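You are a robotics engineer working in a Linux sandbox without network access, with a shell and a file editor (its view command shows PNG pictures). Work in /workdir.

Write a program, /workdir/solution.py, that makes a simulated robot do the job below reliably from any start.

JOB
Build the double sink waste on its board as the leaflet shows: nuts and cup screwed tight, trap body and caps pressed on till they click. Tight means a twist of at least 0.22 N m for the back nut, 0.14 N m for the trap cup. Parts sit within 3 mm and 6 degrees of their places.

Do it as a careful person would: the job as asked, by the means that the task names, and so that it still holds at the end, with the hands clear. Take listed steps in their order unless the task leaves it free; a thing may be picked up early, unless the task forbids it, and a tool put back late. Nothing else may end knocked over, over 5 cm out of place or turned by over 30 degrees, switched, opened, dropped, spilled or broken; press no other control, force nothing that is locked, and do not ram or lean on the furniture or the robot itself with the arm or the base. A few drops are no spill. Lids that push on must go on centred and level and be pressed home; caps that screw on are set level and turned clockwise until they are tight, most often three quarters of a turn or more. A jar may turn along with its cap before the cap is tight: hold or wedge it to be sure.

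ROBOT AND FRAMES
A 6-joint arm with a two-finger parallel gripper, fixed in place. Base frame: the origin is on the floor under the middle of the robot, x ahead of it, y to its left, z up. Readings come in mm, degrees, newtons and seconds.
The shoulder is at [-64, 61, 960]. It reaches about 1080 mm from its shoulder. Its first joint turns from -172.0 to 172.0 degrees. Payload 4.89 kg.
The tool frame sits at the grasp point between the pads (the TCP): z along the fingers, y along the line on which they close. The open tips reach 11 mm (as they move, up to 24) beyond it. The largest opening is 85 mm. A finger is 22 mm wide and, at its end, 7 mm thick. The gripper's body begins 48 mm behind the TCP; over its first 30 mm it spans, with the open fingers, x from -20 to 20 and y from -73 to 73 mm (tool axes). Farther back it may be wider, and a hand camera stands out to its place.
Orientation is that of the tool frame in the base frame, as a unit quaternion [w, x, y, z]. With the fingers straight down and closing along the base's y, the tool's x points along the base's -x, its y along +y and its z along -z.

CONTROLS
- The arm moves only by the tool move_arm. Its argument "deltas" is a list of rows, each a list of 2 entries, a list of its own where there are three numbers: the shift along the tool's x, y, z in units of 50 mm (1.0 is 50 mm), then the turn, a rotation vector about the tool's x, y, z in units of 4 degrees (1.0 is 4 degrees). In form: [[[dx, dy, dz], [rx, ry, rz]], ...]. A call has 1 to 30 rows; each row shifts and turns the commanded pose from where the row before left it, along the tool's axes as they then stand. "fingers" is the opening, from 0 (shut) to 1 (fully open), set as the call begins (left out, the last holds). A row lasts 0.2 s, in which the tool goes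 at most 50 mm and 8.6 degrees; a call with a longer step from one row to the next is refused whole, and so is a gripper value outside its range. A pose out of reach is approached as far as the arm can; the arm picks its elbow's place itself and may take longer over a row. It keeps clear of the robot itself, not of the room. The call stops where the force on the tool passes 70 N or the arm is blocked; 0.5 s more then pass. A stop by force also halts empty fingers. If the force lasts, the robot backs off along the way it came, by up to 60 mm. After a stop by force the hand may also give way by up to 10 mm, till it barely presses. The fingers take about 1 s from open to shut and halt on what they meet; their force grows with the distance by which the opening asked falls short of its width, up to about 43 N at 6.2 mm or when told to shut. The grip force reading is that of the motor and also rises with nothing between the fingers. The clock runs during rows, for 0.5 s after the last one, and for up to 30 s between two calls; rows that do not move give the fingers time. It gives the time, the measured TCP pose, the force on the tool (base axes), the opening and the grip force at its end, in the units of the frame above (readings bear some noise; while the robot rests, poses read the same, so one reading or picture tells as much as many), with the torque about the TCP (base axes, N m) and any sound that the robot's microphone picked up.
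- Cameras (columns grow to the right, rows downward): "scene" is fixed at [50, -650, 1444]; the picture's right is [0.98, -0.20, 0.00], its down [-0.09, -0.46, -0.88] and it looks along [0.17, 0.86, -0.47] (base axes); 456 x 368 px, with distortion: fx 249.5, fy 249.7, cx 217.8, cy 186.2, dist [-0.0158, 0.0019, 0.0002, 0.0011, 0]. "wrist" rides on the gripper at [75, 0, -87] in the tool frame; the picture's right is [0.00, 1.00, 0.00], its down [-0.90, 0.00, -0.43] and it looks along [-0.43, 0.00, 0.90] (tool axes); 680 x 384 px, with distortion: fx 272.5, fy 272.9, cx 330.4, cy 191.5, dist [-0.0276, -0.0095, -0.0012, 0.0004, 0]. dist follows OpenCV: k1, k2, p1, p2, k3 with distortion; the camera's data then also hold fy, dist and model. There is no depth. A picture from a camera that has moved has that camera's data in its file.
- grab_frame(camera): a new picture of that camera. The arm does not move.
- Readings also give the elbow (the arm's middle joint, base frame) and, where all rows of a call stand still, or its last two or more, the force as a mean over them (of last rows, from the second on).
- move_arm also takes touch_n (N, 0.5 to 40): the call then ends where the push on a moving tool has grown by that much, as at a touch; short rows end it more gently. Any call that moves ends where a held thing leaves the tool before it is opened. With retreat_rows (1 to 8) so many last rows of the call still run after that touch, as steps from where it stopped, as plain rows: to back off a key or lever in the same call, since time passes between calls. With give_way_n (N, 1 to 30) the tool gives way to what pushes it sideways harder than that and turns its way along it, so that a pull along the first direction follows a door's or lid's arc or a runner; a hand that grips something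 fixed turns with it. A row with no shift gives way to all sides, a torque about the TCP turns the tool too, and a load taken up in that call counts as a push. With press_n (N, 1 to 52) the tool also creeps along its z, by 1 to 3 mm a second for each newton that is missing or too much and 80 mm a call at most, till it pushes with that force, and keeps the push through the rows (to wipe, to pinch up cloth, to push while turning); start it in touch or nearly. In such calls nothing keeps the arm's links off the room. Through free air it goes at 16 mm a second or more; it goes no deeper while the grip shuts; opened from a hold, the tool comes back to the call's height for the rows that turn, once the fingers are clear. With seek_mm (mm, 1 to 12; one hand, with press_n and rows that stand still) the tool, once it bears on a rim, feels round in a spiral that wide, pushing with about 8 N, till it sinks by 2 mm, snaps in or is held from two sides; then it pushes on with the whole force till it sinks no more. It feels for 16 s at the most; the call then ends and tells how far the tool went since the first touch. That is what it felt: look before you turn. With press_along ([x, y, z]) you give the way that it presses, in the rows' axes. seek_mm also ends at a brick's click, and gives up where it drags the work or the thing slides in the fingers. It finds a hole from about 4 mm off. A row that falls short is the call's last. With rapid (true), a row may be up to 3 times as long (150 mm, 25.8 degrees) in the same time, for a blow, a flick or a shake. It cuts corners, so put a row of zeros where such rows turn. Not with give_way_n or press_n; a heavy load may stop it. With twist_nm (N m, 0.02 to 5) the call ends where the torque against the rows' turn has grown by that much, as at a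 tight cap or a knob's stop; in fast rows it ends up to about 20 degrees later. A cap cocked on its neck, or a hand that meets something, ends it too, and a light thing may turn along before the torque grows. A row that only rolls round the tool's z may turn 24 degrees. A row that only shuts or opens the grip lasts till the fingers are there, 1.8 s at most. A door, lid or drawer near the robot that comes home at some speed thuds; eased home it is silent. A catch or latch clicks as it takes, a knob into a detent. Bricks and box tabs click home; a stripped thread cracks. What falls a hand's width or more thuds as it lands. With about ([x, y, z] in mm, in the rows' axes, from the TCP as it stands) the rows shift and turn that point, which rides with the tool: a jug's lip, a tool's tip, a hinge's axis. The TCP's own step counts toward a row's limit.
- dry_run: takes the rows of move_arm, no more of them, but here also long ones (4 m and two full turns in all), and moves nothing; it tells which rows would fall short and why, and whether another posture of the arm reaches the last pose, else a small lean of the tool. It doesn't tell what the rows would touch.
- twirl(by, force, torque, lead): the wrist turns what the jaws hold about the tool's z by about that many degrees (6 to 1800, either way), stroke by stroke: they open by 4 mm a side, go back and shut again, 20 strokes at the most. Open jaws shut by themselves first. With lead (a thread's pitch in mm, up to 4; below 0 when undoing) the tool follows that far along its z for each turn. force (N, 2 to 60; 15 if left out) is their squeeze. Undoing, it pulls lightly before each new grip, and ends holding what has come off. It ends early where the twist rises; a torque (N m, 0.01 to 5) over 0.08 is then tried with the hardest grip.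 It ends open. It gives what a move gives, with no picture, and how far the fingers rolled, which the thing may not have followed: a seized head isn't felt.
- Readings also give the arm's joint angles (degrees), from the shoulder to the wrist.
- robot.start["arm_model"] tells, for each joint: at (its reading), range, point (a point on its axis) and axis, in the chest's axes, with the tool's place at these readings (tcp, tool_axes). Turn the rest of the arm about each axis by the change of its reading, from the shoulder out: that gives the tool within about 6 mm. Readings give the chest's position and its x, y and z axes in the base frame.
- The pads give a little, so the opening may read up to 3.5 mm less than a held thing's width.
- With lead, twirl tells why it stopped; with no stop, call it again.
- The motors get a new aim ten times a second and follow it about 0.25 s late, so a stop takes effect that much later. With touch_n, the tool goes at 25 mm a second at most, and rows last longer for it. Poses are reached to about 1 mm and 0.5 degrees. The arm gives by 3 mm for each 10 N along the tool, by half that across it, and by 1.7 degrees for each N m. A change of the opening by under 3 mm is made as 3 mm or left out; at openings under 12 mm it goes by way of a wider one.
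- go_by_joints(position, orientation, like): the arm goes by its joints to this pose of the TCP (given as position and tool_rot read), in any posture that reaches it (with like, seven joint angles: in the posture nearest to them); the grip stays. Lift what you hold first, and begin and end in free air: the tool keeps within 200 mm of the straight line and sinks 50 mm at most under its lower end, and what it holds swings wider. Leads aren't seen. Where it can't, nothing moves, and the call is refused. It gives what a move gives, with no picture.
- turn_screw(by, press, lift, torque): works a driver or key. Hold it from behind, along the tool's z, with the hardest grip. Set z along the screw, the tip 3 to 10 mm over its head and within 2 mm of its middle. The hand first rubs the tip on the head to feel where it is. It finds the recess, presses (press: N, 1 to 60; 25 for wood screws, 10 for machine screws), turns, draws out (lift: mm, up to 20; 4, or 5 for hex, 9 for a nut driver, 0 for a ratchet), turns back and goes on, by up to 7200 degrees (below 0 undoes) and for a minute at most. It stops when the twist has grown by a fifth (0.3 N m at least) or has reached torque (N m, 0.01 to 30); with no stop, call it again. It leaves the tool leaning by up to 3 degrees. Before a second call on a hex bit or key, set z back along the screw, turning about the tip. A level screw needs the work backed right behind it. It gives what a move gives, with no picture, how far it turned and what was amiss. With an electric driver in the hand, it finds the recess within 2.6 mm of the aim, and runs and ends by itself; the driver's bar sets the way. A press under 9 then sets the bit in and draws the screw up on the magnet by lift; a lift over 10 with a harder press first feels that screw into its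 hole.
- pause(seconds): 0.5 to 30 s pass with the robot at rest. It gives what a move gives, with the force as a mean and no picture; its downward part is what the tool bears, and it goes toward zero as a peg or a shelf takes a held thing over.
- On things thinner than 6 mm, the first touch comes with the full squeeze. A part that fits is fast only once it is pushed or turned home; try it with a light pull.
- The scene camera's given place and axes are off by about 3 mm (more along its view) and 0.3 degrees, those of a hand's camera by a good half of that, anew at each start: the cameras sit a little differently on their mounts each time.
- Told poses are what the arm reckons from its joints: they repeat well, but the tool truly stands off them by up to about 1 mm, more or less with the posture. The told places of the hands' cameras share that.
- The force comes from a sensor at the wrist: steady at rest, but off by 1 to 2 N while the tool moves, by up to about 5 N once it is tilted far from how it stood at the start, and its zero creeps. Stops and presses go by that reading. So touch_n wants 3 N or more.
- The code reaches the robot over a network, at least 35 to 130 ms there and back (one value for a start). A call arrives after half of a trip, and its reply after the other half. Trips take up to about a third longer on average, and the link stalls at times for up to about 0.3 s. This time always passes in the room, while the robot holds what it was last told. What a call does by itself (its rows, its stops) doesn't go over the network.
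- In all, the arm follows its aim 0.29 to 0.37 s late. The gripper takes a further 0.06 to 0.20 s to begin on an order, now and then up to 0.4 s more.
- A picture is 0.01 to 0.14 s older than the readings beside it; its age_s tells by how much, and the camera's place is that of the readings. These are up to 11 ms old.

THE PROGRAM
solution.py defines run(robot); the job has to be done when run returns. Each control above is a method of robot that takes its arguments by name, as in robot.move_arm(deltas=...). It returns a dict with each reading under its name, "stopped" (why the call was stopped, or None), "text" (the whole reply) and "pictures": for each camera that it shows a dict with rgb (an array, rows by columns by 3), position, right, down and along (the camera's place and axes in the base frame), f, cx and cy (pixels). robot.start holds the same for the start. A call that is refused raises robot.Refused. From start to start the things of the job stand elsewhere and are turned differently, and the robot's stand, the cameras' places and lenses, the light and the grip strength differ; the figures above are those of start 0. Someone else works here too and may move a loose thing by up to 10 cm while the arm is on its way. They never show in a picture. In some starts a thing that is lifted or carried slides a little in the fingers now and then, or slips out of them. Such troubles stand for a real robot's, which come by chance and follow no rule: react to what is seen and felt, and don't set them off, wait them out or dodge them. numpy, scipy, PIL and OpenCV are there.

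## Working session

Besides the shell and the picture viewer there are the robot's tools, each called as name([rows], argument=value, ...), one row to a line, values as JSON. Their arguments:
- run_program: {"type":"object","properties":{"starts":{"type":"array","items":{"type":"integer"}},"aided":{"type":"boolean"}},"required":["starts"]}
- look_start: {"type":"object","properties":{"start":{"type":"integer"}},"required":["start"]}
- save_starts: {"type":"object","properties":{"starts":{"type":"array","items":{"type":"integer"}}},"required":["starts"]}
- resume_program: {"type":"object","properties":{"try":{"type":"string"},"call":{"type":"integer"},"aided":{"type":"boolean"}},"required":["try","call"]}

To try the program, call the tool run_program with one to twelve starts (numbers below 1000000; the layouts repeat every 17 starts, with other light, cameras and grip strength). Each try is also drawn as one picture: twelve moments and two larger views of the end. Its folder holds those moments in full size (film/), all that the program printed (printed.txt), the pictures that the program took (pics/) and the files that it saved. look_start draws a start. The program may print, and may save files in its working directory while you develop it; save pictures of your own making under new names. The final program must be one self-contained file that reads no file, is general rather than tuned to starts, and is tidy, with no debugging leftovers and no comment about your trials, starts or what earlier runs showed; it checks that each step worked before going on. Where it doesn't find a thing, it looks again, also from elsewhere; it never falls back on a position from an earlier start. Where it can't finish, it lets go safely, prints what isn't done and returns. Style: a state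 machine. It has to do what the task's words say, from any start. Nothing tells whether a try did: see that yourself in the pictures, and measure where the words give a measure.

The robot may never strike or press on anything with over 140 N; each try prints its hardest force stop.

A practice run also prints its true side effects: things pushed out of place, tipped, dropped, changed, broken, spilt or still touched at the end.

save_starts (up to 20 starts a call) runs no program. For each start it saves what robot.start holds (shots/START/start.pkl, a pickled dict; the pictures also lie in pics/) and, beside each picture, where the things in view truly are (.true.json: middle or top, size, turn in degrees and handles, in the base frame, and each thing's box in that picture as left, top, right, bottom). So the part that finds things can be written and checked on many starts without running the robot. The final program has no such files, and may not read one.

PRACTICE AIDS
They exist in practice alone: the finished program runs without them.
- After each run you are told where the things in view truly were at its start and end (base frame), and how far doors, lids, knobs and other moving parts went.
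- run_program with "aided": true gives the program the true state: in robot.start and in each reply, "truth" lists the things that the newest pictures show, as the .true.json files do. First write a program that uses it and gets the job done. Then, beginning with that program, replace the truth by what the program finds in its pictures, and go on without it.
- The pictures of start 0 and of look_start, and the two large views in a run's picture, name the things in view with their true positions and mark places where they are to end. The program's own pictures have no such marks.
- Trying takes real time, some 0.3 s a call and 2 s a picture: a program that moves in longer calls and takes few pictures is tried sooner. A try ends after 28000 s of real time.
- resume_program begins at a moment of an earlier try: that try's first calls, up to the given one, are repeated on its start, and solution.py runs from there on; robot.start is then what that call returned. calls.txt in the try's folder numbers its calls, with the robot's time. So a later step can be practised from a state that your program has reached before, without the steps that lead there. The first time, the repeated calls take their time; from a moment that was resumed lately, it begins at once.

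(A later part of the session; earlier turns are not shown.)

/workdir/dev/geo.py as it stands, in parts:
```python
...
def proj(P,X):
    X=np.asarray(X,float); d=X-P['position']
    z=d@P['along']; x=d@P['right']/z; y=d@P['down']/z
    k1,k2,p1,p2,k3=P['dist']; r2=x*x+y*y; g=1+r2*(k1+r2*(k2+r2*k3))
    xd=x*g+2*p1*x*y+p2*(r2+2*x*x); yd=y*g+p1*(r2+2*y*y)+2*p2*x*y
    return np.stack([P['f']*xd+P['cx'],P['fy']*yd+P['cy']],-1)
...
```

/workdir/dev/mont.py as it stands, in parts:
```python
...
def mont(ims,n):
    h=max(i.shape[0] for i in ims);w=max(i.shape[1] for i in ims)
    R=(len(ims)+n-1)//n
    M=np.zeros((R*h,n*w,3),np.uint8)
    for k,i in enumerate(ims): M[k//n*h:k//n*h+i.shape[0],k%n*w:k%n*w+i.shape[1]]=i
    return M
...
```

```bash
cd /workdir && cat > /tmp/blue.py <<'E'
import sys; sys.path.insert(0,'dev')
from geo import *; from mont import mont
import json,glob
ims=[]
for s in range(17):
    d=pickle.load(open(f'shots/{s}/start.pkl','rb'))
    xs=np.arange(-600,1200,10); ys=np.arange(-1100,1100,10)
    X,Y=np.meshgrid(xs,ys,indexing='ij'); G=np.stack([X,Y,0*X+720],-1)
    tot=np.zeros(X.shape,bool); out=np.zeros(X.shape+(3,),np.uint8)
    for cam in ('wrist','scene'):
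        P=d['pictures'][cam]; m=proj(P,G).astype(np.float32); dd=G-P['position']; ok=(dd@P['along'])>.45*np.linalg.norm(dd,axis=-1)
        im=cv2.remap(P['rgb'],m[...,0],m[...,1],cv2.INTER_LINEAR); im[~ok]=0
        f=im.astype(float)+5; b=(f[...,2]>1.2*f[...,0])&(f[...,2]>40)
        out[im.sum(-1)>0]=im[im.sum(-1)>0]; tot|=b
    r=np.hypot(X-60,Y); w=tot&(r>400)&(r<1000)
    w=cv2.morphologyEx(w.astype(np.uint8),cv2.MORPH_OPEN,np.ones((5,5)))>0
    az=np.degrees(np.arctan2((Y/r)[w].sum(),((X-60)/r)[w].sum()))
    T={}
    for f in glob.glob(f'shots/{s}/pics/*.true.json'):
        for t in json.load(open(f))['things']: T[tuple(t['centre'])]=t
    A=[np.degrees(np.arctan2(c[1],c[0]-60)) for c in T]
    p=d['position']
    print(s,'az %.0f'%az,w.sum(),'parts az %.0f..%.0f'%(min(A),max(A)),'start az %.0f r %.0f z %.0f'%(np.degrees(np.arctan2(p[1],p[0]-60)),np.hypot(p[0]-60,p[1]),p[2]))
    ims.append(out[::-1,::-1,::-1].copy())
cv2.imwrite('pics/blue.png',mont(ims,6))
E
python3 /tmp/blue.py 2>/dev/null
```

```text
0 az 26 3503 parts az 9..53 start az 78 r 539 z 1072
1 az 20 3343 parts az 0..52 start az 39 r 409 z 1093
2 az 34 4437 parts az -7..52 start az 18 r 561 z 1072
3 az 28 4545 parts az -10..40 start az -9 r 573 z 1085
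4 az 20 3957 parts az -6..45 start az -10 r 501 z 1072
5 az 19 3576 parts az -10..50 start az -31 r 481 z 1000
6 az 27 4049 parts az -4..52 start az -10 r 556 z 1089
7 az 18 2858 parts az -2..51 start az 74 r 581 z 995
8 az 16 3241 parts az -5..45 start az -1 r 570 z 988
9 az -40 3956 parts az -84..-16 start az -37 r 427 z 1029
10 az 26 3417 parts az 7..52 start az 47 r 506 z 1025
11 az 21 3755 parts az -14..45 start az 39 r 404 z 1026
12 az 35 3473 parts az -2..51 start az 37 r 501 z 990
13 az 18 3506 parts az -9..52 start az 28 r 449 z 1069
14 az 10 3885 parts az -14..47 start az -23 r 461 z 1059
15 az 19 3508 parts az -3..51 start az -0 r 501 z 1035
16 az 23 3747 parts az 3..42 start az 69 r 577 z 996
```

View /workdir/pics/blue.png

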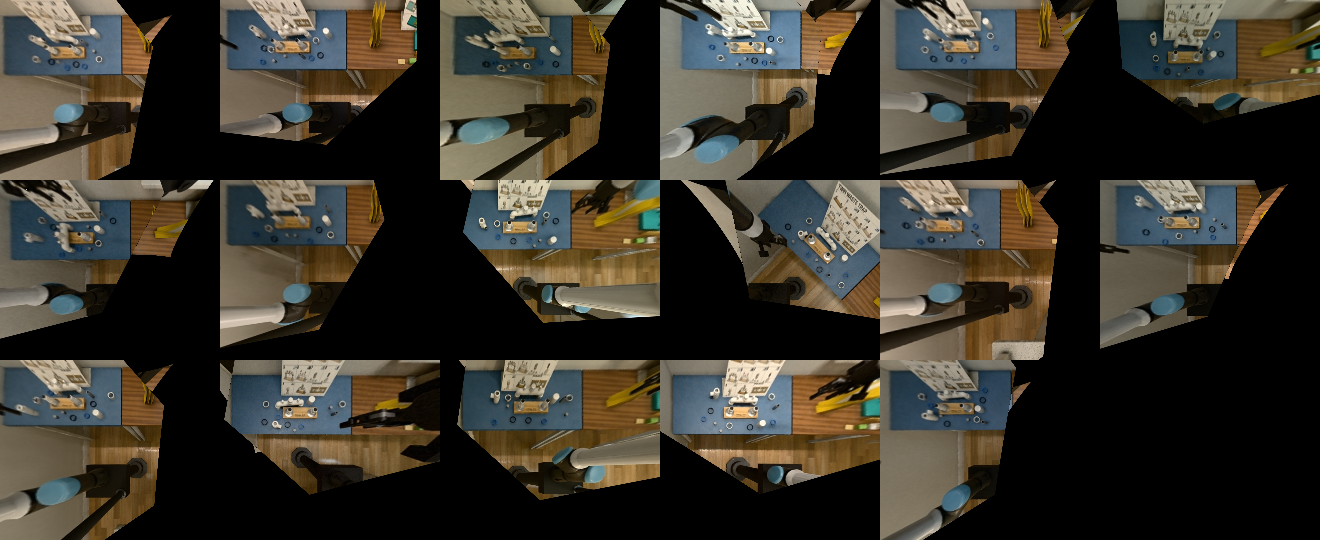

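```bash
cd /workdir && cat > /tmp/fm.py <<'E'
import sys; sys.path.insert(0,'dev')
from geo import *; from mont import mont
import glob
L=[]
for f in sorted(glob.glob('runs/*/pics.pkl')):
    for P in pickle.load(open(f,'rb')):
        if P['rgb'].shape[1]==680: L.append(P)
print(sorted(set(int(P['gap']) for P in L)))
def tip(w): return np.sqrt(57.15**2-(w/2-5)**2)-31.9
ims=[]
for g in (85,63,42,27,9,0):
    c=[P for P in L if abs(P['gap']-g)<3]
    if not c: continue
    P=max(c,key=lambda P:P['rgb'][200:].mean()); g=P['gap']; t=tip(g); im=cv2.convertScaleAbs(P['rgb'][...,::-1],alpha=1.5)
    h=g/2
    for s in (-1,1):
        for (x,y0,y1,z0,z1) in ((11,h,h+7.5,t-38,t),(13.5,h+2,h+27,t-50,t-33),(20,h+8,h+34,t-60,t-42)):
            C=np.array([[a,s*b,z] for a in(-x,x) for b in(y0,y1) for z in(z0,z1)])@P['R'].T+P['p']
            cv2.polylines(im,[cv2.convexHull(proj(P,C).astype(np.int32))],True,(0,0,255),1)
    cv2.putText(im,str(g),(5,200),0,.6,(0,255,255),1); ims.append(im[170:])
cv2.imwrite('pics/fm.png',mont(ims,2))
E
python3 /tmp/fm.py
```

```text
Traceback (most recent call last):
  File "/tmp/fm.py", line 8, in <module>
    print(sorted(set(int(P['gap']) for P in L)))
                 ~~~^^^^^^^^^^^^^^^^^^^^^^^^^^
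  File "/tmp/fm.py", line 8, in <genexpr>
    print(sorted(set(int(P['gap']) for P in L)))
                         ~^^^^^^^
KeyError: 'gap'
```

View /workdir/pics/fm.png

```text
The path /workdir/pics/fm.png does not exist. Please provide a valid path.
```

```bash
cd /workdir && sed -i "s/if P\['rgb'\].shape\[1\]==680:/if P['rgb'].shape[1]==680 and 'gap' in P:/" /tmp/fm.py && python3 /tmp/fm.py
```

```text
[0, 7, 8, 16, 19, 20, 26, 27, 30, 32, 37, 38, 42, 44, 45, 49, 50, 51, 52, 53, 54, 55, 56, 57, 58, 59, 60, 61, 63, 65, 66, 69, 70, 72, 74, 84]
```

View /workdir/pics/fm.png

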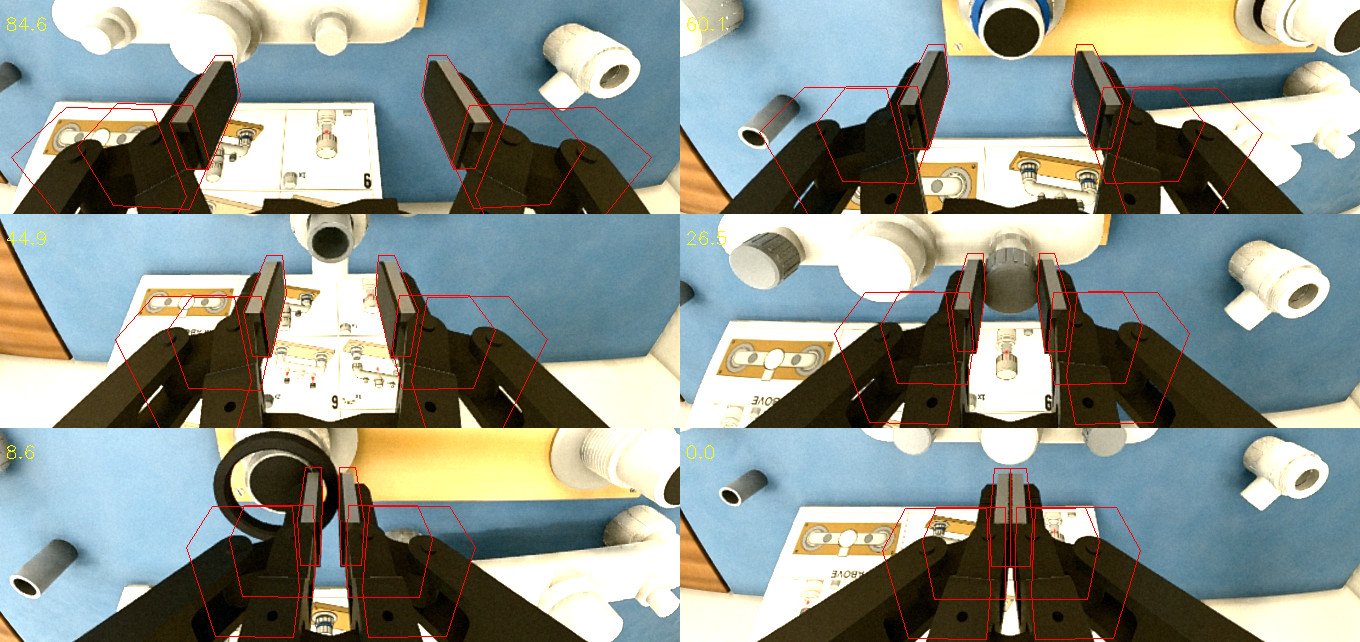

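```bash
cd /workdir && cat > src/a_arm.py <<'E'
"""Builds the double sink waste on its board, in the order of the leaflet.

Lengths are in mm, angles in degrees, forces in N and torques in N m.
"""
from dataclasses import dataclass, field

import cv2
import numpy as np
from scipy import ndimage
from scipy.spatial.transform import Rotation

UP = np.array([0.0, 0.0, 1.0])
FULL_GAP = 85.0
STILL_ROW = [[0, 0, 0], [0, 0, 0]]


class Setback(Exception):
    """A step went wrong in a way that another attempt may mend."""


class Slipped(Setback):
    """The held part has left the fingers."""


class GiveUp(Exception):
    """The job cannot go on."""


# ---------------------------------------------------------------- geometry

def rotation(vector):
    return Rotation.from_rotvec(np.asarray(vector, float), degrees=True).as_matrix()


def heading(angle):
    """Level unit vector at this angle from the base's x."""
    angle = np.radians(angle)
    return np.stack([np.cos(angle), np.sin(angle), 0 * angle], -1)


def bearing(vector):
    return np.degrees(np.arctan2(vector[1], vector[0]))


def wrap(angle):
    return (angle + 180) % 360 - 180


def unit(vector):
    return vector / np.maximum(np.linalg.norm(vector, axis=-1, keepdims=True), 1e-9)


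def at_height(point, z):
    return np.array([point[0], point[1], z], float)


def apart(a, b):
    """Distance on the plan."""
    return float(np.hypot(a[0] - b[0], a[1] - b[1]))


def tip_reach(gap):
    """How far the fingertips stand beyond the TCP at this opening."""
    return np.sqrt(57.15 ** 2 - (gap / 2 - 5) ** 2) - 31.9


def lean_toward(direction, angle):
    """The lean that swings the fingers from straight down toward a direction."""
    return angle * heading(direction - 90)


@dataclass
class Pose:
    """A tool pose: straight down, turned by yaw (not wrapped), then leant by a rotation vector."""
    at: np.ndarray
    yaw: float
    lean: np.ndarray = field(default_factory=lambda: np.zeros(3))

    @property
    def axes(self):
        return rotation(self.lean) @ rotation(self.yaw * UP) @ np.diag([-1.0, 1.0, -1.0])

    def moved(self, shift=0.0, turn=0.0):
        return Pose(self.at + shift, self.yaw + turn, self.lean)

    def placed(self, at):
        return Pose(np.array(at, float), self.yaw, self.lean)

    def raised_to(self, z):
        return self.placed(at_height(self.at, z))

    def toward(self, other, share):
        return Pose(self.at + share * (other.at - self.at), self.yaw + share * (other.yaw - self.yaw),
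                    self.lean + share * (other.lean - self.lean))


# ---------------------------------------------------------------- the arm

class Linkage:
    """The arm's dimensions: what it can reach, and where its links then are."""
    ROLL_LIMIT = 168.0

    def __init__(self, start):
        model = start["arm_model"]
        point, axis = np.array(model["point"]), np.array(model["axis"])
        self.hub = np.array(start["chest position"]) + point[0]
        self.upper_arm = np.linalg.norm(np.cross(point[3] - point[1], axis[1]))
        self.forearm = np.linalg.norm(np.cross(point[4] - point[3], axis[1]))
        self.side_step = (point[5] - point[0]) @ axis[1]
        self.wrist = abs((point[6] - point[5]) @ axis[5])
        self.hand = (np.array(model["tcp"]) - point[5]) @ axis[6]

    def azimuth(self, point):
        return bearing(point - self.hub)

    def swing(self, point):
        """Angle of the first joint that puts the wrist over this point."""
        return self.azimuth(point) - np.degrees(np.arcsin(min(1.0, self.side_step / apart(point, self.hub))))

    def _wrist(self, pose):
        axes = pose.axes
        centre = pose.at - self.hand * axes[:, 2]
        side = heading(self.swing(centre) + 90)
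        ahead = unit(np.cross(axes[:, 2], side))
        roll = np.degrees(np.arctan2(ahead @ axes[:, 1], -ahead @ axes[:, 0]))
        nominal = self.swing(centre) - pose.yaw
        knuckle = centre - self.wrist * ahead
        return centre, knuckle, knuckle - self.side_step * side, nominal + wrap(roll - nominal)

    def spare_reach(self, pose):
        return self.upper_arm + self.forearm - np.linalg.norm(self._wrist(pose)[2] - self.hub)

    def can_reach(self, pose, margin=6.0):
        return self.spare_reach(pose) >= margin and abs(self._wrist(pose)[3]) <= self.ROLL_LIMIT

    def within_reach(self, pose, margin=6.0):
        """The pose, drawn in toward the robot as far as is needed."""
        while self.spare_reach(pose) < margin and apart(pose.at, self.hub) > 350:
            pose = pose.moved(-2 * heading(self.azimuth(pose.at)))
        return pose

    def balls(self, pose, gap):
        """Balls (x, y, z, radius) that cover the hand, its camera, the wrist and the forearm."""
        half, tip = gap / 2, tip_reach(gap)
        hand = [(0, 0, -63, 20), (0, 0, -115, 42), (0, 0, -170, 45), (75, 0, -100, 20)]
        for side in (-1, 1):
            hand += [(x, side * (half + 4), tip - back, 4.5) for x in (-7, 0, 7) for back in (4, 14)]
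            hand += [(0, side * (half + 8), tip - 24, 10), (0, side * (half + 17), tip - 48, 14),
                     (0, side * 27, -63, 20), (0, side * 53, -63, 20), (75, side * 40, -100, 20)]
        hand = np.array(hand, float)
        hand[:, :3] = pose.at + hand[:, :3] @ pose.axes.T
        centre, knuckle, end, _ = self._wrist(pose)
        links = [(*centre, 58), (*knuckle, 58)]
        links += [(*(knuckle + share * (end - knuckle)), 66) for share in (0.5, 1.0)]
        links += [(*(end + share * (self.hub - end)), 58) for share in (0.07, 0.14, 0.21)]
        return np.vstack([hand, links])


class Arm:
    """Absolute moves made of the robot's relative rows, which act on the commanded pose."""

    def __init__(self, robot):
        self.robot = robot
        self.linkage = Linkage(robot.start)
        self.holding = False
        self._read(robot.start)
        self.aim = self.pose

    def _read(self, reply):
        w, x, y, z = reply["tool_rot"]
        self.axes = Rotation.from_quat([x, y, z, w]).as_matrix()
        swing = np.cross(self.axes[:, 2], UP)
        lean = unit(swing) * np.degrees(np.arctan2(np.linalg.norm(swing), -self.axes[2, 2]))
        nominal = reply["joint angles"][0] - reply["joint angles"][-1]
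        yaw = nominal + wrap(bearing(-rotation(-lean) @ self.axes[:, 0]) - nominal)
        self.pose = Pose(np.array(reply["position"], float), yaw, lean)
        self.force = np.array(reply.get("mean force", reply["force"]), float)
        self.twist = reply["moment"][2]
        self.gap = reply["finger_gap"]
        self.stopped = reply["stopped"] or ""
        self.clicked = any(word in str(reply.get("heard", "")) for word in ("snap", "click"))
        self.fell_short = any(key.startswith("out of reach") for key in reply)

    def _send(self, rows, gap=None, **options):
        if gap is not None:
            options["fingers"] = float(np.clip(gap / FULL_GAP, 0, 1))
        self._read(self.robot.move_arm(deltas=rows, **options))
        if self.holding and "left the tool" in self.stopped:
            self.holding = False
            self.aim = self.pose
            raise Slipped("the part slipped out of the fingers")

    def move(self, *goals, step=45.0, turn=8.0, **options):
        """Goes through the goals in straight lines. Tells whether it came to the end unstopped."""
        path = [self.aim]
        for goal in goals:
            start = path[-1]
            angle = np.hypot(goal.yaw - start.yaw, np.linalg.norm(goal.lean - start.lean))
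            count = int(max(1, np.ceil(np.linalg.norm(goal.at - start.at) / step), np.ceil(angle / turn)))
            path += [start.toward(goal, (k + 1) / count) for k in range(count)]
        for first in range(0, len(path) - 1, 30):
            leg = path[first:first + 31]
            rows = [[(a.axes.T @ (b.at - a.at) / 50).tolist(),
                     (Rotation.from_matrix(a.axes.T @ b.axes).as_rotvec(degrees=True) / 4).tolist()]
                    for a, b in zip(leg, leg[1:])]
            self._send(rows, **options)
            if self.stopped or self.fell_short:
                self._aim_after_stop(leg[0], leg[-1])
                return False
            self.aim = leg[-1]
        self._trim_aim("press_n" in options)
        return True

    def _aim_after_stop(self, start, end):
        line = end.at - start.at
        if "row's line" in self.stopped and line @ line > 0.01:
            self.aim = start.toward(end, np.clip((self.pose.at - start.at) @ line / (line @ line), 0, 1))
        else:
            self.aim = self.pose

    def _trim_aim(self, pressed):
        """Keeps the reckoned aim from drifting away from the robot's own."""
        if pressed:
            self.aim = self.aim.raised_to(self.pose.at[2] - 0.3 * self.force[2])
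        elif np.linalg.norm(self.force) < 2 + np.linalg.norm(self.pose.lean) / 15:
            far = np.linalg.norm(self.pose.at - self.aim.at) > 1.6
            self.aim = self.aim.toward(self.pose, 0.2)
            if far:
                self.aim = self.aim.placed(self.pose.at)

    def set_gap(self, gap):
        self.holding = self.holding and gap == 0
        self._send([STILL_ROW] * 2, gap=gap)

    def picture(self):
        return self.robot.grab_frame(camera="wrist")["pictures"]["wrist"]

E
cat > src/b_view.py <<'E'

# ---------------------------------------------------------------- pictures

class View:
    """One picture with its camera. mount holds the wrist camera's error: a shift and a turn in tool axes."""

    def __init__(self, picture, pose=None, gap=FULL_GAP, mount=np.zeros(6)):
        self.rgb = picture["rgb"].astype(np.float32)
        self.focal = np.array([picture["f"], picture["fy"]])
        self.middle = np.array([picture["cx"], picture["cy"]])
        self.distortion = picture["dist"]
        self.told_eye = np.array(picture["position"], float)
        self.told_axes = np.array([picture["right"], picture["down"], picture["along"]], float).T
        self.tool_axes = np.eye(3) if pose is None else pose.axes
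        self.pose = pose
        self.remount(mount)
        self.clear = np.ones(self.rgb.shape[:2], np.float32)
        if pose is not None:
            self._mask_fingers(gap)

    def remount(self, mount):
        self.eye = self.told_eye + self.tool_axes @ mount[:3]
        self.axes = rotation(self.tool_axes @ mount[3:]) @ self.told_axes

    def _mask_fingers(self, gap):
        half, tip = gap / 2, tip_reach(gap)
        outlines = ([(11, half - 0.5, tip), (11, half + 8, tip), (11, half - 0.5, tip - 40), (11, half + 8, tip - 40)],
                    [(10, half, tip - 6), (10, half + 12, tip - 6), (13, half, tip - 50), (13, half + 18, tip - 50)],
                    [(13, half, tip - 40), (13, half + 32, tip - 40), (14, half - 3, -75), (14, 75, -70)])
        for outline in outlines:
            for side in (-1, 1):
                corners = np.array([(way * x, side * y, z) for x, y, z in outline for way in (-1, 1)])
                pixels = self.project(self.pose.at + corners @ self.tool_axes.T, 0.1)
                cv2.fillConvexPoly(self.clear, cv2.convexHull(pixels.astype(np.int32)), 0)
        self.clear[-20:] = 0
        self.clear = cv2.erode(self.clear, np.ones((3, 3)))

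    def project(self, points, field_of_view=0.5):
        """Pixels of these points; those far off the camera's axis land outside the picture."""
        local = (points - self.eye) @ self.axes
        depth = np.maximum(local[..., 2], field_of_view * np.linalg.norm(local, axis=-1))
        x, y = local[..., 0] / depth, local[..., 1] / depth
        k1, k2, p1, p2, k3 = self.distortion
        r2 = np.minimum(x * x + y * y, 2.5)
        gain = 1 + r2 * (k1 + r2 * (k2 + r2 * k3))
        bent = np.stack([x * gain + 2 * p1 * x * y + p2 * (r2 + 2 * x * x),
                         y * gain + p1 * (r2 + 2 * y * y) + 2 * p2 * x * y], -1)
        return bent * self.focal + self.middle

    def sees(self, pixels):
        return sample(self.clear, pixels) > 0.99


def sample(image, pixels):
    """The image's values at an array of pixels; zero outside."""
    maps = pixels.astype(np.float32).reshape(-1, pixels.shape[-2], 2)
    return cv2.remap(image, maps, None, cv2.INTER_LINEAR).reshape(pixels.shape[:-1] + image.shape[2:])


def plan_grid(middle, half_width, cell, z):
    """A level square of points round middle."""
    steps = np.arange(-half_width, half_width + cell / 2, cell)
    x, y = np.meshgrid(middle[0] + steps, middle[1] + steps, indexing="ij")
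    return np.stack([x, y, np.full_like(x, z)], -1)


def ring_kernel(inner, outer, cell):
    radius = np.linalg.norm(plan_grid((0, 0), cell * np.ceil(outer / cell), cell, 0), axis=-1)
    kernel = ((radius >= inner) & (radius <= outer)).astype(np.float32)
    return kernel / kernel.sum()


def peaks(score, spacing, count):
    """Indices of the highest local maxima, best first."""
    found = np.argwhere((score == ndimage.maximum_filter(score, spacing)) & (score > 0))
    return [tuple(index) for index in found[np.argsort(-score[tuple(found.T)])[:count]]]


def find_edges(image, view, pixels, normals, search):
    """Along each outward normal: how far off the image falls most steeply, and by how much."""
    offsets = np.arange(-search - 2.5, search + 2.6, 0.5)
    probes = pixels[:, None] + offsets[:, None] * normals[:, None]
    fall = -ndimage.gaussian_filter1d(sample(image, probes), 1.6, axis=1, order=1, mode="nearest")
    seen = ndimage.minimum_filter1d(view.sees(probes), 9, axis=1)
    summit = (fall >= np.roll(fall, 1, 1)) & (fall > np.roll(fall, -1, 1)) & seen & (abs(offsets) <= search)
    merit = np.where(summit, fall * (1 - 0.5 * (offsets / search) ** 2), 0)
    best, rows = np.clip(merit.argmax(1), 1, len(offsets) - 2), np.arange(len(pixels))
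    before, here, after = fall[rows, best - 1], fall[rows, best], fall[rows, best + 1]
    between = np.clip(0.5 * (before - after) / np.minimum(before - 2 * here + after, -1e-9), -1, 1)
    return offsets[best] + 0.5 * between, np.where(merit[rows, best] > 0, 6 * here, 0), seen[:, len(offsets) // 2]


def fit_edges(contours, guess, spread, searches):
    """Moves the parameters till the model's contours lie on the pictures' edges.

    contours(parameters) lists (view, image, least contrast, trace); trace(parameters) gives the pixels of
    contour points and their outward normals. spread is how far each parameter may stray from the guess.
    Returns the parameters and, for each contour, the share of its visible points that lie on an edge.
    """
    guess, spread = np.array(guess, float), np.array(spread, float)
    values, shares = guess.copy(), []
    for search in searches:
        slopes, misses, shares = [], [], []
        for view, image, contrast, trace in contours(values):
            pixels, normals = trace(values)
            miss, strength, seen = find_edges(image, view, pixels, normals, search)
            good = seen & (strength > contrast)
            slope = [((trace(values + 0.05 * nudge)[0] - pixels) * normals).sum(1) / 0.05
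                     for nudge in np.eye(len(values))]
            trace(values)
            slopes.append(np.array(slope).T[good])
            misses.append(miss[good])
            shares.append((int((good & (abs(miss) < 1.3)).sum()), int(seen.sum())))
        if not slopes:
            break
        slope, miss, change = np.vstack(slopes), np.concatenate(misses), np.zeros(len(values))
        for scale in (search, search / 2, search / 4, search / 4):
            weight = 1 / (1 + ((miss - slope @ change) / max(scale, 0.6)) ** 2) ** 2
            change = np.linalg.solve((slope.T * weight) @ slope + np.diag(1 / spread ** 2),
                                     (slope.T * weight) @ miss + (guess - values) / spread ** 2)
        values = values + change
    for view, image, contrast, trace in contours(values):
        trace(values)
    return values, shares


def trace_points(view, points, along, outward):
    """Pixels and outward normals of contour points, given their tangents and outward directions."""
    pixels = view.project(points)
    tangent = unit(view.project(points + 0.1 * along) - pixels)
    normals = tangent[:, ::-1] * (1, -1)
    return pixels, normals * np.sign(((view.project(points + 0.1 * outward) - pixels) * normals).sum(1))[:, None]


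# ---------------------------------------------------------------- the board

USUAL_TABLE_HEIGHT = 720.0
WASTE_SPACING, WASTE_HEIGHT, BORE_RADIUS = 220.0, 77.0, 16.0


def table_direction(pictures, hub):
    """Azimuth of the blue work table in the first pictures, or None."""
    grid = plan_grid(hub, 1000, 10, USUAL_TABLE_HEIGHT)
    blue = np.zeros(grid.shape[:2], bool)
    for picture in pictures.values():
        view = View(picture)
        colour = sample(view.rgb, view.project(grid)) + 5
        blue |= (colour[..., 2] > 1.2 * colour[..., 0]) & (colour[..., 2] > 40)
    radius = np.linalg.norm((grid - hub)[..., :2], axis=-1)
    blue = ndimage.binary_opening(blue & (radius > 400) & (radius < 1000), np.ones((5, 5)))
    return bearing(unit((grid - hub)[blue][:, :2]).sum(0)) if blue.sum() > 200 else None


def spot_wastes(view):
    """Tops of the two wastes: black bores of the right size and spacing with wood between. None if not seen."""
    cell = 2.0
    grid = plan_grid(view.pose.at, 520, cell, USUAL_TABLE_HEIGHT + WASTE_HEIGHT)
    pixels = view.project(grid)
    shade = np.log(sample(view.rgb.mean(2), pixels) + 15)
    seen = cv2.erode(view.sees(pixels).astype(np.uint8), np.ones((19, 19)))
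    score = cv2.filter2D(shade, -1, ring_kernel(17, 25, cell)) - cv2.filter2D(shade, -1, ring_kernel(0, 13, cell))
    spots = peaks(score * seen, 21, 8)
    best, best_score = None, 0.6
    for k, first in enumerate(spots):
        for second in spots[:k]:
            scale = WASTE_SPACING / apart(grid[first], grid[second])
            tops = view.eye + scale * (np.array([grid[first], grid[second]]) - view.eye)
            between = tops[0] + np.linspace(0.35, 0.65, 15)[:, None] * (tops[1] - tops[0]) - 59 * UP
            red, _, blue = sample(view.rgb, view.project(between)).T
            merit = min(score[first], score[second]) - abs(np.log(scale))
            if 0.8 < scale < 1.25 and (red > 1.5 * blue).mean() > 0.3 and merit > best_score:
                best, best_score = tops, merit
    return best


def calibrate(views, tops):
    """Fits the wastes' tops and the camera's mounting error to the bores' rims in all these views."""
    angles = np.arange(0, 360, 9.0)

    def contours(_):
        def rim(view, k):
            def trace(values):
                view.remount(values[6:12])
                centre = at_height(values[2 * k:2 * k + 2], values[4])
                return trace_points(view, centre + values[5] * heading(angles), heading(angles + 90), heading(angles))
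            return trace
        return [(view, -view.rgb.mean(2), 20, rim(view, k)) for view in views for k in (0, 1)]

    guess = [*tops[0][:2], *tops[1][:2], tops[0][2], BORE_RADIUS] + [0.0] * 6
    spread = [20, 20, 20, 20, 20, 0.5, 2, 2, 0.01, 0.2, 0.2, 0.2]
    values, shares = fit_edges(contours, guess, spread, (14, 10, 6, 3, 2, 2))
    hit, seen = np.sum(shares, 0)
    return np.array([at_height(values[:2], values[4]), at_height(values[2:4], values[4])]), values[6:], hit / max(seen, 1)

E
cat > dev/hook.py <<'E'

# ---- development logging
import pickle
np.set_printoptions(suppress=True,precision=2,linewidth=200)
LOG=[]
_pic=Arm.picture
def _picture(self,tag=''):
    o=self.robot.grab_frame(camera='wrist'); P=o['pictures']['wrist']; self.truth=o.get('truth')
    LOG.append(dict(P,at=self.pose.at.copy(),yaw=self.pose.yaw,lean=self.pose.lean.copy(),truth=o.get('truth'),gap=self.gap,tag=tag or getattr(self,'tag',''))); return P
Arm.picture=_picture
def save_log(**kw):
    L=[dict(P,rgb=cv2.imencode('.png',P['rgb'])[1]) for P in LOG]
    pickle.dump(dict(kw,pics=L),open('log.pkl','wb'))
E
cat > dev/collect.py <<'E'
def run(robot):
    a=Arm(robot); K=a.linkage
    az=table_direction(robot.start['pictures'],K.hub)
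    def polar(az,r,z,lean=0): return Pose(at_height(K.hub+r*heading(az),z),az,lean_toward(az,lean))
    def look(tag,mount=np.zeros(6)): return View(a.picture(tag),a.pose,a.gap,mount)
    az0=K.azimuth(a.pose.at); r0=apart(a.pose.at,K.hub)
    a.move(*[polar(az0+(az-az0)*s,r0+(620-r0)*s,1100) for s in (0,.25,.5,.75,1)])
    tops=spot_wastes(look('over')); print('az',az,'tops',tops)
    if tops is None: save_log(); return
    mid=tops.mean(0); azb=K.azimuth(mid)
    for d,r,l in ((-30,520,0),(0,520,0),(30,520,0),(27,780,10),(9,780,10),(-9,780,10),(-27,780,10)):
        a.move(polar(azb+d,r,1015,l)); look('survey')
    back=bearing(tops[1]-tops[0])+90; back=azb+wrap(2*(back-azb))/2; z=tops[0][2]
    V=[]
    a.move(Pose(at_height(mid,1015),back))
    for p,h,y in ((mid,110,0),(tops[0],60,0),(tops[0],60,-120),(tops[1],60,-120),(tops[1],60,0),(tops[1],60,120),(tops[0],60,120)):
        a.move(Pose(at_height(p,z+h),back+y),turn=8); V.append(look('cal'))
    t,mount,q=calibrate(V,tops); print('cal',t,mount,q,apart(*t))
    a.move(Pose(at_height(mid,960),back))
    T={}
    for P in LOG:
        for x in P['truth']: T[tuple(x['centre'])]=x
    for x in sorted(T.values(),key=lambda x:K.azimuth(np.array(x['centre']))):
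        if x['name']=='leaflet': continue
        c=np.array(x['centre'],float); aa=K.azimuth(c)
        g=Pose(at_height(c,max(880,x['foot_top_z'][1]+85)),aa)
        if x['name']=='twin pipe': g=Pose(at_height(c,920),aa+wrap(2*(x['yaw']+90-aa))/2)
        a.move(K.within_reach(g)); look('close '+x['name'])
    save_log(tops=t,mount=mount,things=list(T.values()),hub=K.hub)
E
cat src/a_arm.py src/b_view.py dev/hook.py dev/collect.py > solution.py; python3 -c "import solution"
```

```text
(no output)
```

run_program(starts=[34,40,43], aided=true)

```text
start 34: the program ran to its end; ended at 78 s after 56 calls; force stops 0; side effects: none; picture: runs/020_start34/film.png
truly, at the start (base frame, mm): twin pipe middle [774.0, 421.0, 766.0], turned 81.0 degrees; gasket middle [577.0, 579.0, 724.0], turned -27.0 degrees; seal ring middle [516.0, 422.0, 724.0], turned 39.0 degrees; gasket middle [548.0, 332.0, 724.0], turned -91.0 degrees; seal ring middle [528.0, 249.0, 724.0], turned -83.0 degrees; dip tube middle [745.0, 224.0, 743.0], turned -25.0 degrees; back nut middle [597.0, 719.0, 727.0], turned 105.0 degrees; blanking cap middle [572.0, 500.0, 729.0], turned 117.0 degrees; back nut middle [592.0, 93.0, 727.0], turned 155.0 degrees; blanking cap middle [672.0, 143.0, 729.0], turned -117.0 degrees; trap body middle [751.0, 634.0, 754.0], turned -166.0 degrees; trap cup middle [830.0, 121.0, 744.0], turned -150.0 degrees
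truly, at the end (base frame, mm): twin pipe middle [774.0, 421.0, 766.0], turned 81.0 degrees; gasket middle [577.0, 579.0, 724.0], turned -27.0 degrees; seal ring middle [516.0, 422.0, 724.0], turned 39.0 degrees; gasket middle [548.0, 332.0, 724.0], turned -91.0 degrees; seal ring middle [528.0, 249.0, 724.0], turned -83.0 degrees; dip tube middle [745.0, 224.0, 743.0], turned -25.0 degrees; back nut middle [597.0, 719.0, 727.0], turned 105.0 degrees; blanking cap middle [572.0, 500.0, 729.0], turned 117.0 degrees; back nut middle [592.0, 93.0, 727.0], turned 155.0 degrees; blanking cap middle [672.0, 143.0, 729.0], turned -117.0 degrees; trap body middle [751.0, 634.0, 754.0], turned -166.0 degrees; trap cup middle [830.0, 121.0, 744.0], turned -150.0 degrees
az 35.8712888647593 tops [[660.5 287.3 797. ]
 [660.5 507.3 797. ]]
cal [[659.09 290.18 799.38]
 [659.21 510.06 799.38]] [ 0.27  2.19  0.   -0.09 -0.17  0.11] 1.0 219.8819445675205

start 40: the program ran to its end; ended at 72 s after 56 calls; force stops 0; side effects: none; picture: runs/020_start40/film.png
truly, at the start (base frame, mm): twin pipe middle [605.0, 365.0, 766.0], turned 4.0 degrees; gasket middle [722.0, 536.0, 724.0], turned -109.0 degrees; seal ring middle [448.0, 457.0, 724.0], turned 126.0 degrees; gasket middle [782.0, -51.0, 724.0], turned -37.0 degrees; seal ring middle [507.0, 286.0, 724.0], turned -176.0 degrees; dip tube middle [830.0, 32.0, 743.0], turned -124.0 degrees; back nut middle [782.0, 633.0, 727.0], turned 31.0 degrees; blanking cap middle [505.0, 170.0, 729.0], turned -30.0 degrees; back nut middle [557.0, 86.0, 727.0], turned 178.0 degrees; blanking cap middle [719.0, 185.0, 729.0], turned -27.0 degrees; trap body middle [595.0, 679.0, 754.0], turned 41.0 degrees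; trap cup middle [681.0, 65.0, 744.0], turned -126.0 degrees; leaflet middle [876.0, 293.0, 853.0], turned -89.0 degrees
truly, at the end (base frame, mm): twin pipe middle [605.0, 365.0, 766.0], turned 4.0 degrees; gasket middle [722.0, 536.0, 724.0], turned -109.0 degrees; seal ring middle [448.0, 457.0, 724.0], turned 126.0 degrees; gasket middle [782.0, -51.0, 724.0], turned -37.0 degrees; seal ring middle [507.0, 286.0, 724.0], turned -176.0 degrees; dip tube middle [830.0, 32.0, 743.0], turned -124.0 degrees; back nut middle [782.0, 633.0, 727.0], turned 31.0 degrees; blanking cap middle [505.0, 170.0, 729.0], turned -30.0 degrees; back nut middle [557.0, 86.0, 727.0], turned 178.0 degrees; blanking cap middle [719.0, 185.0, 729.0], turned -27.0 degrees; trap body middle [595.0, 679.0, 754.0], turned 41.0 degrees; trap cup middle [681.0, 65.0, 744.0], turned -126.0 degrees
az 20.550705871902995 tops [[610.2 407.7 797. ]
 [610.2 187.7 797. ]]
cal [[610.17 409.85 798.27]
 [610.26 189.8  798.27]] [-0.14  1.58  0.    0.03 -0.01 -0.08] 0.9641873278236914 220.0545610163117

start 43: the program ran to its end; ended at 73 s after 56 calls; force stops 0; side effects: none; picture: runs/020_start43/film.png
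truly, at the start (base frame, mm): twin pipe middle [587.0, -568.0, 766.0], turned -138.0 degrees; gasket middle [719.0, -189.0, 724.0], turned -47.0 degrees; seal ring middle [443.0, -388.0, 724.0], turned -149.0 degrees; gasket middle [294.0, -503.0, 724.0], turned 144.0 degrees; seal ring middle [238.0, -766.0, 724.0], turned 20.0 degrees; dip tube middle [237.0, -593.0, 743.0], turned -168.0 degrees; back nut middle [771.0, -402.0, 727.0], turned 36.0 degrees; blanking cap middle [388.0, -474.0, 729.0], turned -30.0 degrees; back nut middle [140.0, -718.0, 727.0], turned -28.0 degrees; blanking cap middle [568.0, -245.0, 729.0], turned 48.0 degrees; trap body middle [621.0, -346.0, 754.0], turned -158.0 degrees; trap cup middle [402.0, -740.0, 744.0], turned 135.0 degrees
truly, at the end (base frame, mm): twin pipe middle [587.0, -568.0, 766.0], turned -138.0 degrees; gasket middle [719.0, -189.0, 724.0], turned -47.0 degrees; seal ring middle [443.0, -388.0, 724.0], turned -149.0 degrees; gasket middle [294.0, -503.0, 724.0], turned 144.0 degrees; seal ring middle [238.0, -766.0, 724.0], turned 20.0 degrees; dip tube middle [237.0, -593.0, 743.0], turned -168.0 degrees; back nut middle [771.0, -402.0, 727.0], turned 36.0 degrees; blanking cap middle [388.0, -474.0, 729.0], turned -30.0 degrees; back nut middle [140.0, -718.0, 727.0], turned -28.0 degrees; blanking cap middle [568.0, -245.0, 729.0], turned 48.0 degrees; trap body middle [621.0, -346.0, 754.0], turned -158.0 degrees; trap cup middle [402.0, -740.0, 744.0], turned 135.0 degrees
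az -36.19249212238965 tops [[ 423.94 -580.7   793.04]
 [ 579.5  -425.13  793.04]]
cal [[ 423.84 -580.15  796.58]
 [ 579.34 -424.63  796.58]] [-0.24 -0.22 -0.    0.09  0.04 -0.02] 1.0 219.9249532384552
```

run_program(starts=[35,36,37,38,39,41,42], aided=true)

```text
start 35: the program ran to its end; ended at 71 s after 56 calls; force stops 0; side effects: none; picture: runs/021_start35/film.png
truly, at the start (base frame, mm): twin pipe middle [818.0, 317.0, 766.0], turned -84.0 degrees; gasket middle [705.0, 644.0, 724.0], turned -173.0 degrees; seal ring middle [568.0, 660.0, 724.0], turned 21.0 degrees; gasket middle [635.0, 87.0, 724.0], turned -167.0 degrees; seal ring middle [607.0, 176.0, 724.0], turned -151.0 degrees; dip tube middle [612.0, 249.0, 743.0], turned -147.0 degrees; back nut middle [686.0, 565.0, 727.0], turned -86.0 degrees; blanking cap middle [621.0, 426.0, 729.0], turned 112.0 degrees; back nut middle [774.0, 122.0, 727.0], turned -112.0 degrees; blanking cap middle [575.0, 535.0, 729.0], turned -18.0 degrees; trap body middle [818.0, 648.0, 754.0], turned 105.0 degrees; trap cup middle [831.0, 3.0, 744.0], turned 51.0 degrees
truly, at the end (base frame, mm): twin pipe middle [818.0, 317.0, 766.0], turned -84.0 degrees; gasket middle [705.0, 644.0, 724.0], turned -173.0 degrees; seal ring middle [568.0, 660.0, 724.0], turned 21.0 degrees; gasket middle [635.0, 87.0, 724.0], turned -167.0 degrees; seal ring middle [607.0, 176.0, 724.0], turned -151.0 degrees; dip tube middle [612.0, 249.0, 743.0], turned -147.0 degrees; back nut middle [686.0, 565.0, 727.0], turned -86.0 degrees; blanking cap middle [621.0, 426.0, 729.0], turned 112.0 degrees; back nut middle [774.0, 122.0, 727.0], turned -112.0 degrees; blanking cap middle [575.0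, 535.0, 729.0], turned -18.0 degrees; trap body middle [818.0, 648.0, 754.0], turned 105.0 degrees; trap cup middle [831.0, 3.0, 744.0], turned 51.0 degrees
az 36.515167053823326 tops [[708.09 238.87 800.52]
 [708.09 458.87 800.52]]
cal [[710.16 239.55 798.08]
 [710.42 459.72 798.08]] [-1.42 -0.46 -0.    0.04  0.08 -0.06] 1.0 220.16566529227703

start 36: the program ran to its end; ended at 66 s after 56 calls; force stops 0; side effects: none; picture: runs/021_start36/film.png
truly, at the start (base frame, mm): twin pipe middle [769.0, 387.0, 766.0], turned -85.0 degrees; gasket middle [553.0, 630.0, 724.0], turned -88.0 degrees; seal ring middle [569.0, 547.0, 724.0], turned -173.0 degrees; gasket middle [553.0, -62.0, 724.0], turned -94.0 degrees; seal ring middle [572.0, 93.0, 724.0], turned -67.0 degrees; dip tube middle [786.0, -50.0, 743.0], turned 33.0 degrees; back nut middle [512.0, 464.0, 727.0], turned 163.0 degrees; blanking cap middle [560.0, 312.0, 729.0], turned 20.0 degrees; back nut middle [531.0, 211.0, 727.0], turned -86.0 degrees; blanking cap middle [533.0, 385.0, 729.0], turned -99.0 degrees; trap body middle [754.0, 635.0, 754.0], turned -121.0 degrees; trap cup middle [669.0, -79.0, 744.0], turned -149.0 degrees; leaflet middle [924.0, 213.0, 853.0], turned -89.0 degrees
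truly, at the end (base frame, mm): twin pipe middle [769.0, 387.0, 766.0], turned -85.0 degrees; gasket middle [553.0, 630.0, 724.0], turned -88.0 degrees; seal ring middle [569.0, 547.0, 724.0], turned -173.0 degrees; gasket middle [553.0, -62.0, 724.0], turned -94.0 degrees; seal ring middle [572.0, 93.0, 724.0], turned -67.0 degrees; dip tube middle [786.0, -50.0, 743.0], turned 33.0 degrees; back nut middle [512.0, 464.0, 727.0], turned 163.0 degrees; blanking cap middle [560.0, 312.0, 729.0], turned 20.0 degrees; back nut middle [531.0, 211.0, 727.0], turned -86.0 degrees; blanking cap middle [533.0, 385.0, 729.0], turned -99.0 degrees; trap body middle [754.0, 635.0, 754.0], turned -121.0 degrees; trap cup middle [669.0, -79.0, 744.0], turned -149.0 degrees
az 20.041471161694965 tops [[658.6  409.09 797.02]
 [656.6  189.1  797.02]]
cal [[660.66 410.48 795.38]
 [660.48 190.33 795.38]] [-1.1   0.57  0.    0.15 -0.03 -0.04] 1.0 220.14317199461095

start 37: the program ran to its end; ended at 70 s after 56 calls; force stops 0; side effects: none; picture: runs/021_start37/film.png
truly, at the start (base frame, mm): twin pipe middle [824.0, 246.0, 766.0], turned -85.0 degrees; gasket middle [588.0, 139.0, 724.0], turned -56.0 degrees; seal ring middle [722.0, 561.0, 724.0], turned 53.0 degrees; gasket middle [805.0, -23.0, 724.0], turned -10.0 degrees; seal ring middle [566.0, 43.0, 724.0], turned -22.0 degrees; dip tube middle [558.0, -56.0, 743.0], turned 33.0 degrees; back nut middle [612.0, 459.0, 727.0], turned -168.0 degrees; blanking cap middle [549.0, 292.0, 729.0], turned 142.0 degrees; back nut middle [790.0, -123.0, 727.0], turned -131.0 degrees; blanking cap middle [605.0, 217.0, 729.0], turned -21.0 degrees; trap body middle [854.0, 478.0, 754.0], turned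 54.0 degrees; trap cup middle [666.0, -40.0, 744.0], turned 108.0 degrees
truly, at the end (base frame, mm): twin pipe middle [824.0, 246.0, 766.0], turned -85.0 degrees; gasket middle [588.0, 139.0, 724.0], turned -56.0 degrees; seal ring middle [722.0, 561.0, 724.0], turned 53.0 degrees; gasket middle [805.0, -23.0, 724.0], turned -10.0 degrees; seal ring middle [566.0, 43.0, 724.0], turned -22.0 degrees; dip tube middle [558.0, -56.0, 743.0], turned 33.0 degrees; back nut middle [612.0, 459.0, 727.0], turned -168.0 degrees; back nut middle [790.0, -123.0, 727.0], turned -131.0 degrees; trap body middle [854.0, 478.0, 754.0], turned 54.0 degrees; trap cup middle [666.0, -40.0, 744.0], turned 108.0 degrees; leaflet middle [984.0, 200.0, 853.0], turned -90.0 degrees
az 21.286973591113284 tops [[709.49  91.6  797.02]
 [707.49 311.6  797.02]]
cal [[710.55  90.55 798.08]
 [710.52 310.73 798.08]] [-2.67 -1.86  0.    0.03  0.    0.29] 1.0 220.18309728104072

start 38: the program ran to its end; ended at 71 s after 56 calls; force stops 0; side effects: none; picture: runs/021_start38/film.png
truly, at the start (base frame, mm): twin pipe middle [821.0, 256.0, 766.0], turned -90.0 degrees; gasket middle [599.0, 540.0, 724.0], turned -9.0 degrees; seal ring middle [578.0, 245.0, 724.0], turned -29.0 degrees; gasket middle [601.0, 386.0, 724.0], turned 9.0 degrees; seal ring middle [708.0, -73.0, 724.0], turned -69.0 degrees; dip tube middle [800.0, 86.0, 743.0], turned -114.0 degrees; back nut middle [680.0, 606.0, 727.0], turned -90.0 degrees; blanking cap middle [610.0, 148.0, 729.0], turned -60.0 degrees; back nut middle [814.0, -27.0, 727.0], turned -15.0 degrees; blanking cap middle [703.0, 450.0, 729.0], turned -169.0 degrees; trap body middle [786.0, 511.0, 754.0],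 turned 51.0 degrees; trap cup middle [918.0, -11.0, 744.0], turned 18.0 degrees
truly, at the end (base frame, mm): twin pipe middle [821.0, 256.0, 766.0], turned -90.0 degrees; gasket middle [599.0, 540.0, 724.0], turned -9.0 degrees; seal ring middle [578.0, 245.0, 724.0], turned -29.0 degrees; gasket middle [601.0, 386.0, 724.0], turned 9.0 degrees; seal ring middle [708.0, -73.0, 724.0], turned -69.0 degrees; dip tube middle [800.0, 86.0, 743.0], turned -114.0 degrees; back nut middle [680.0, 606.0, 727.0], turned -90.0 degrees; blanking cap middle [610.0, 148.0, 729.0], turned -60.0 degrees; back nut middle [814.0, -27.0, 727.0], turned -15.0 degrees; blanking cap middle [703.0, 450.0, 729.0], turned -169.0 degrees; trap body middle [786.0, 511.0, 754.0], turned 51.0 degrees; trap cup middle [918.0, -11.0, 744.0], turned 18.0 degrees
az 13.860081091486492 tops [[709.71 137.72 789.77]
 [709.71 357.72 789.77]]
cal [[709.83 139.29 792.76]
 [709.68 359.3  792.76]] [-1.44 -0.54  0.   -0.16  0.03 -0.2 ] 1.0 220.0104408180621

start 39: the program ran to its end; ended at 73 s after 56 calls; force stops 0; side effects: none; picture: runs/021_start39/film.png
truly, at the start (base frame, mm): twin pipe middle [724.0, 231.0, 766.0], turned -95.0 degrees; gasket middle [478.0, 422.0, 724.0], turned 94.0 degrees; seal ring middle [512.0, 531.0, 724.0], turned -135.0 degrees; gasket middle [645.0, -105.0, 724.0], turned -113.0 degrees; seal ring middle [471.0, 88.0, 724.0], turned 163.0 degrees; dip tube middle [490.0, 233.0, 743.0], turned 124.0 degrees; back nut middle [602.0, 537.0, 727.0], turned 73.0 degrees; blanking cap middle [446.0, 313.0, 729.0], turned -31.0 degrees; back nut middle [826.0, -60.0, 727.0], turned -135.0 degrees; blanking cap middle [691.0, 25.0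, 729.0], turned -9.0 degrees; trap body middle [771.0, 553.0, 754.0], turned -97.0 degrees; trap cup middle [616.0, 7.0, 744.0], turned -133.0 degrees; leaflet middle [884.0, 250.0, 853.0], turned -90.0 degrees
truly, at the end (base frame, mm): twin pipe middle [724.0, 231.0, 766.0], turned -95.0 degrees; gasket middle [478.0, 422.0, 724.0], turned 94.0 degrees; seal ring middle [512.0, 531.0, 724.0], turned -135.0 degrees; gasket middle [645.0, -105.0, 724.0], turned -113.0 degrees; seal ring middle [471.0, 88.0, 724.0], turned 163.0 degrees; dip tube middle [490.0, 233.0, 743.0], turned 124.0 degrees; back nut middle [602.0, 537.0, 727.0], turned 73.0 degrees; back nut middle [826.0, -60.0, 727.0], turned -135.0 degrees; blanking cap middle [691.0, 25.0, 729.0], turned -9.0 degrees; trap body middle [771.0, 553.0, 754.0], turned -97.0 degrees; trap cup middle [616.0, 7.0, 744.0], turned -133.0 degrees
az 28.82847867055441 tops [[609.86 135.94 793.41]
 [609.86 355.94 793.41]]
cal [[609.01 140.89 793.3 ]
 [608.77 360.5  793.3 ]] [ 0.9   0.95 -0.   -0.33 -0.25 -0.16] 1.0 219.60814584723096

start 41: the program ran to its end; ended at 4 s after 2 calls; force stops 0; side effects: none; picture: runs/021_start41/film.png
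truly, at the start (base frame, mm): twin pipe middle [865.0, 415.0, 766.0], turned -89.0 degrees; gasket middle [601.0, 541.0, 724.0], turned 38.0 degrees; seal ring middle [650.0, 725.0, 724.0], turned -164.0 degrees; gasket middle [692.0, 100.0, 724.0], turned 2.0 degrees; seal ring middle [581.0, 189.0, 724.0], turned -62.0 degrees; dip tube middle [877.0, -1.0, 743.0], turned 108.0 degrees; back nut middle [700.0, 586.0, 727.0], turned 155.0 degrees; blanking cap middle [630.0, 323.0, 729.0], turned -21.0 degrees; back nut middle [637.0, -20.0, 727.0], turned 132.0 degrees; blanking cap middle [634.0, 401.0, 729.0], turned 18.0 degrees; trap body middle [822.0, 671.0, 754.0], turned 94.0 degrees; trap cup middle [762.0, 9.0, 744.0], turned -97.0 degrees
truly, at the end (base frame, mm): twin pipe middle [865.0, 415.0, 766.0], turned -89.0 degrees; gasket middle [601.0, 541.0, 724.0], turned 38.0 degrees; seal ring middle [650.0, 725.0, 724.0], turned -164.0 degrees; gasket middle [692.0, 100.0, 724.0], turned 2.0 degrees; seal ring middle [581.0, 189.0, 724.0], turned -62.0 degrees; dip tube middle [877.0, -1.0, 743.0], turned 108.0 degrees; back nut middle [700.0, 586.0, 727.0], turned 155.0 degrees; blanking cap middle [630.0, 323.0, 729.0], turned -21.0 degrees; back nut middle [637.0, -20.0, 727.0], turned 132.0 degrees; blanking cap middle [634.0, 401.0, 729.0], turned 18.0 degrees; trap body middle [822.0, 671.0, 754.0], turned 94.0 degrees; trap cup middle [762.0, 9.0, 744.0], turned -97.0 degrees
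az 19.16954328415129 tops None

start 42: the program ran to its end; ended at 73 s after 56 calls; force stops 0; side effects: none; picture: runs/021_start42/film.png
truly, at the start (base frame, mm): twin pipe middle [828.0, 265.0, 766.0], turned -83.0 degrees; gasket middle [578.0, 360.0, 724.0], turned -150.0 degrees; seal ring middle [623.0, 512.0, 724.0], turned 21.0 degrees; gasket middle [776.0, -63.0, 724.0], turned 60.0 degrees; seal ring middle [593.0, 201.0, 724.0], turned 158.0 degrees; dip tube middle [750.0, 64.0, 743.0], turned -121.0 degrees; back nut middle [749.0, 522.0, 727.0], turned 105.0 degrees; blanking cap middle [527.0, 156.0, 729.0], turned 71.0 degrees; back nut middle [829.0, 37.0, 727.0], turned -18.0 degrees; blanking cap middle [581.0, 100.0, 729.0], turned -35.0 degrees; trap body middle [724.0, 653.0, 754.0], turned 127.0 degrees; trap cup middle [572.0, -10.0, 744.0], turned -113.0 degrees
truly, at the end (base frame, mm): twin pipe middle [828.0, 265.0, 766.0], turned -83.0 degrees; gasket middle [578.0, 360.0, 724.0], turned -150.0 degrees; seal ring middle [623.0, 512.0, 724.0], turned 21.0 degrees; seal ring middle [593.0, 201.0, 724.0], turned 158.0 degrees; dip tube middle [750.0, 64.0, 743.0], turned -121.0 degrees; back nut middle [749.0, 522.0, 727.0], turned 105.0 degrees; blanking cap middle [527.0, 156.0, 729.0], turned 71.0 degrees; blanking cap middle [581.0, 100.0, 729.0], turned -35.0 degrees; trap body middle [724.0, 653.0, 754.0], turned 127.0 degrees; trap cup middle [572.0, -10.0, 744.0], turned -113.0 degrees; leaflet middle [984.0, 300.0, 853.0], turned -90.0 degrees
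az 16.492090369397705 tops [[712.76 188.91 789.76]
 [712.76 408.91 789.76]]
cal [[710.33 190.78 791.78]
 [710.16 410.67 791.78]] [ 2.04  0.54 -0.   -0.09 -0.07 -0.08] 1.0 219.89420577391215
```

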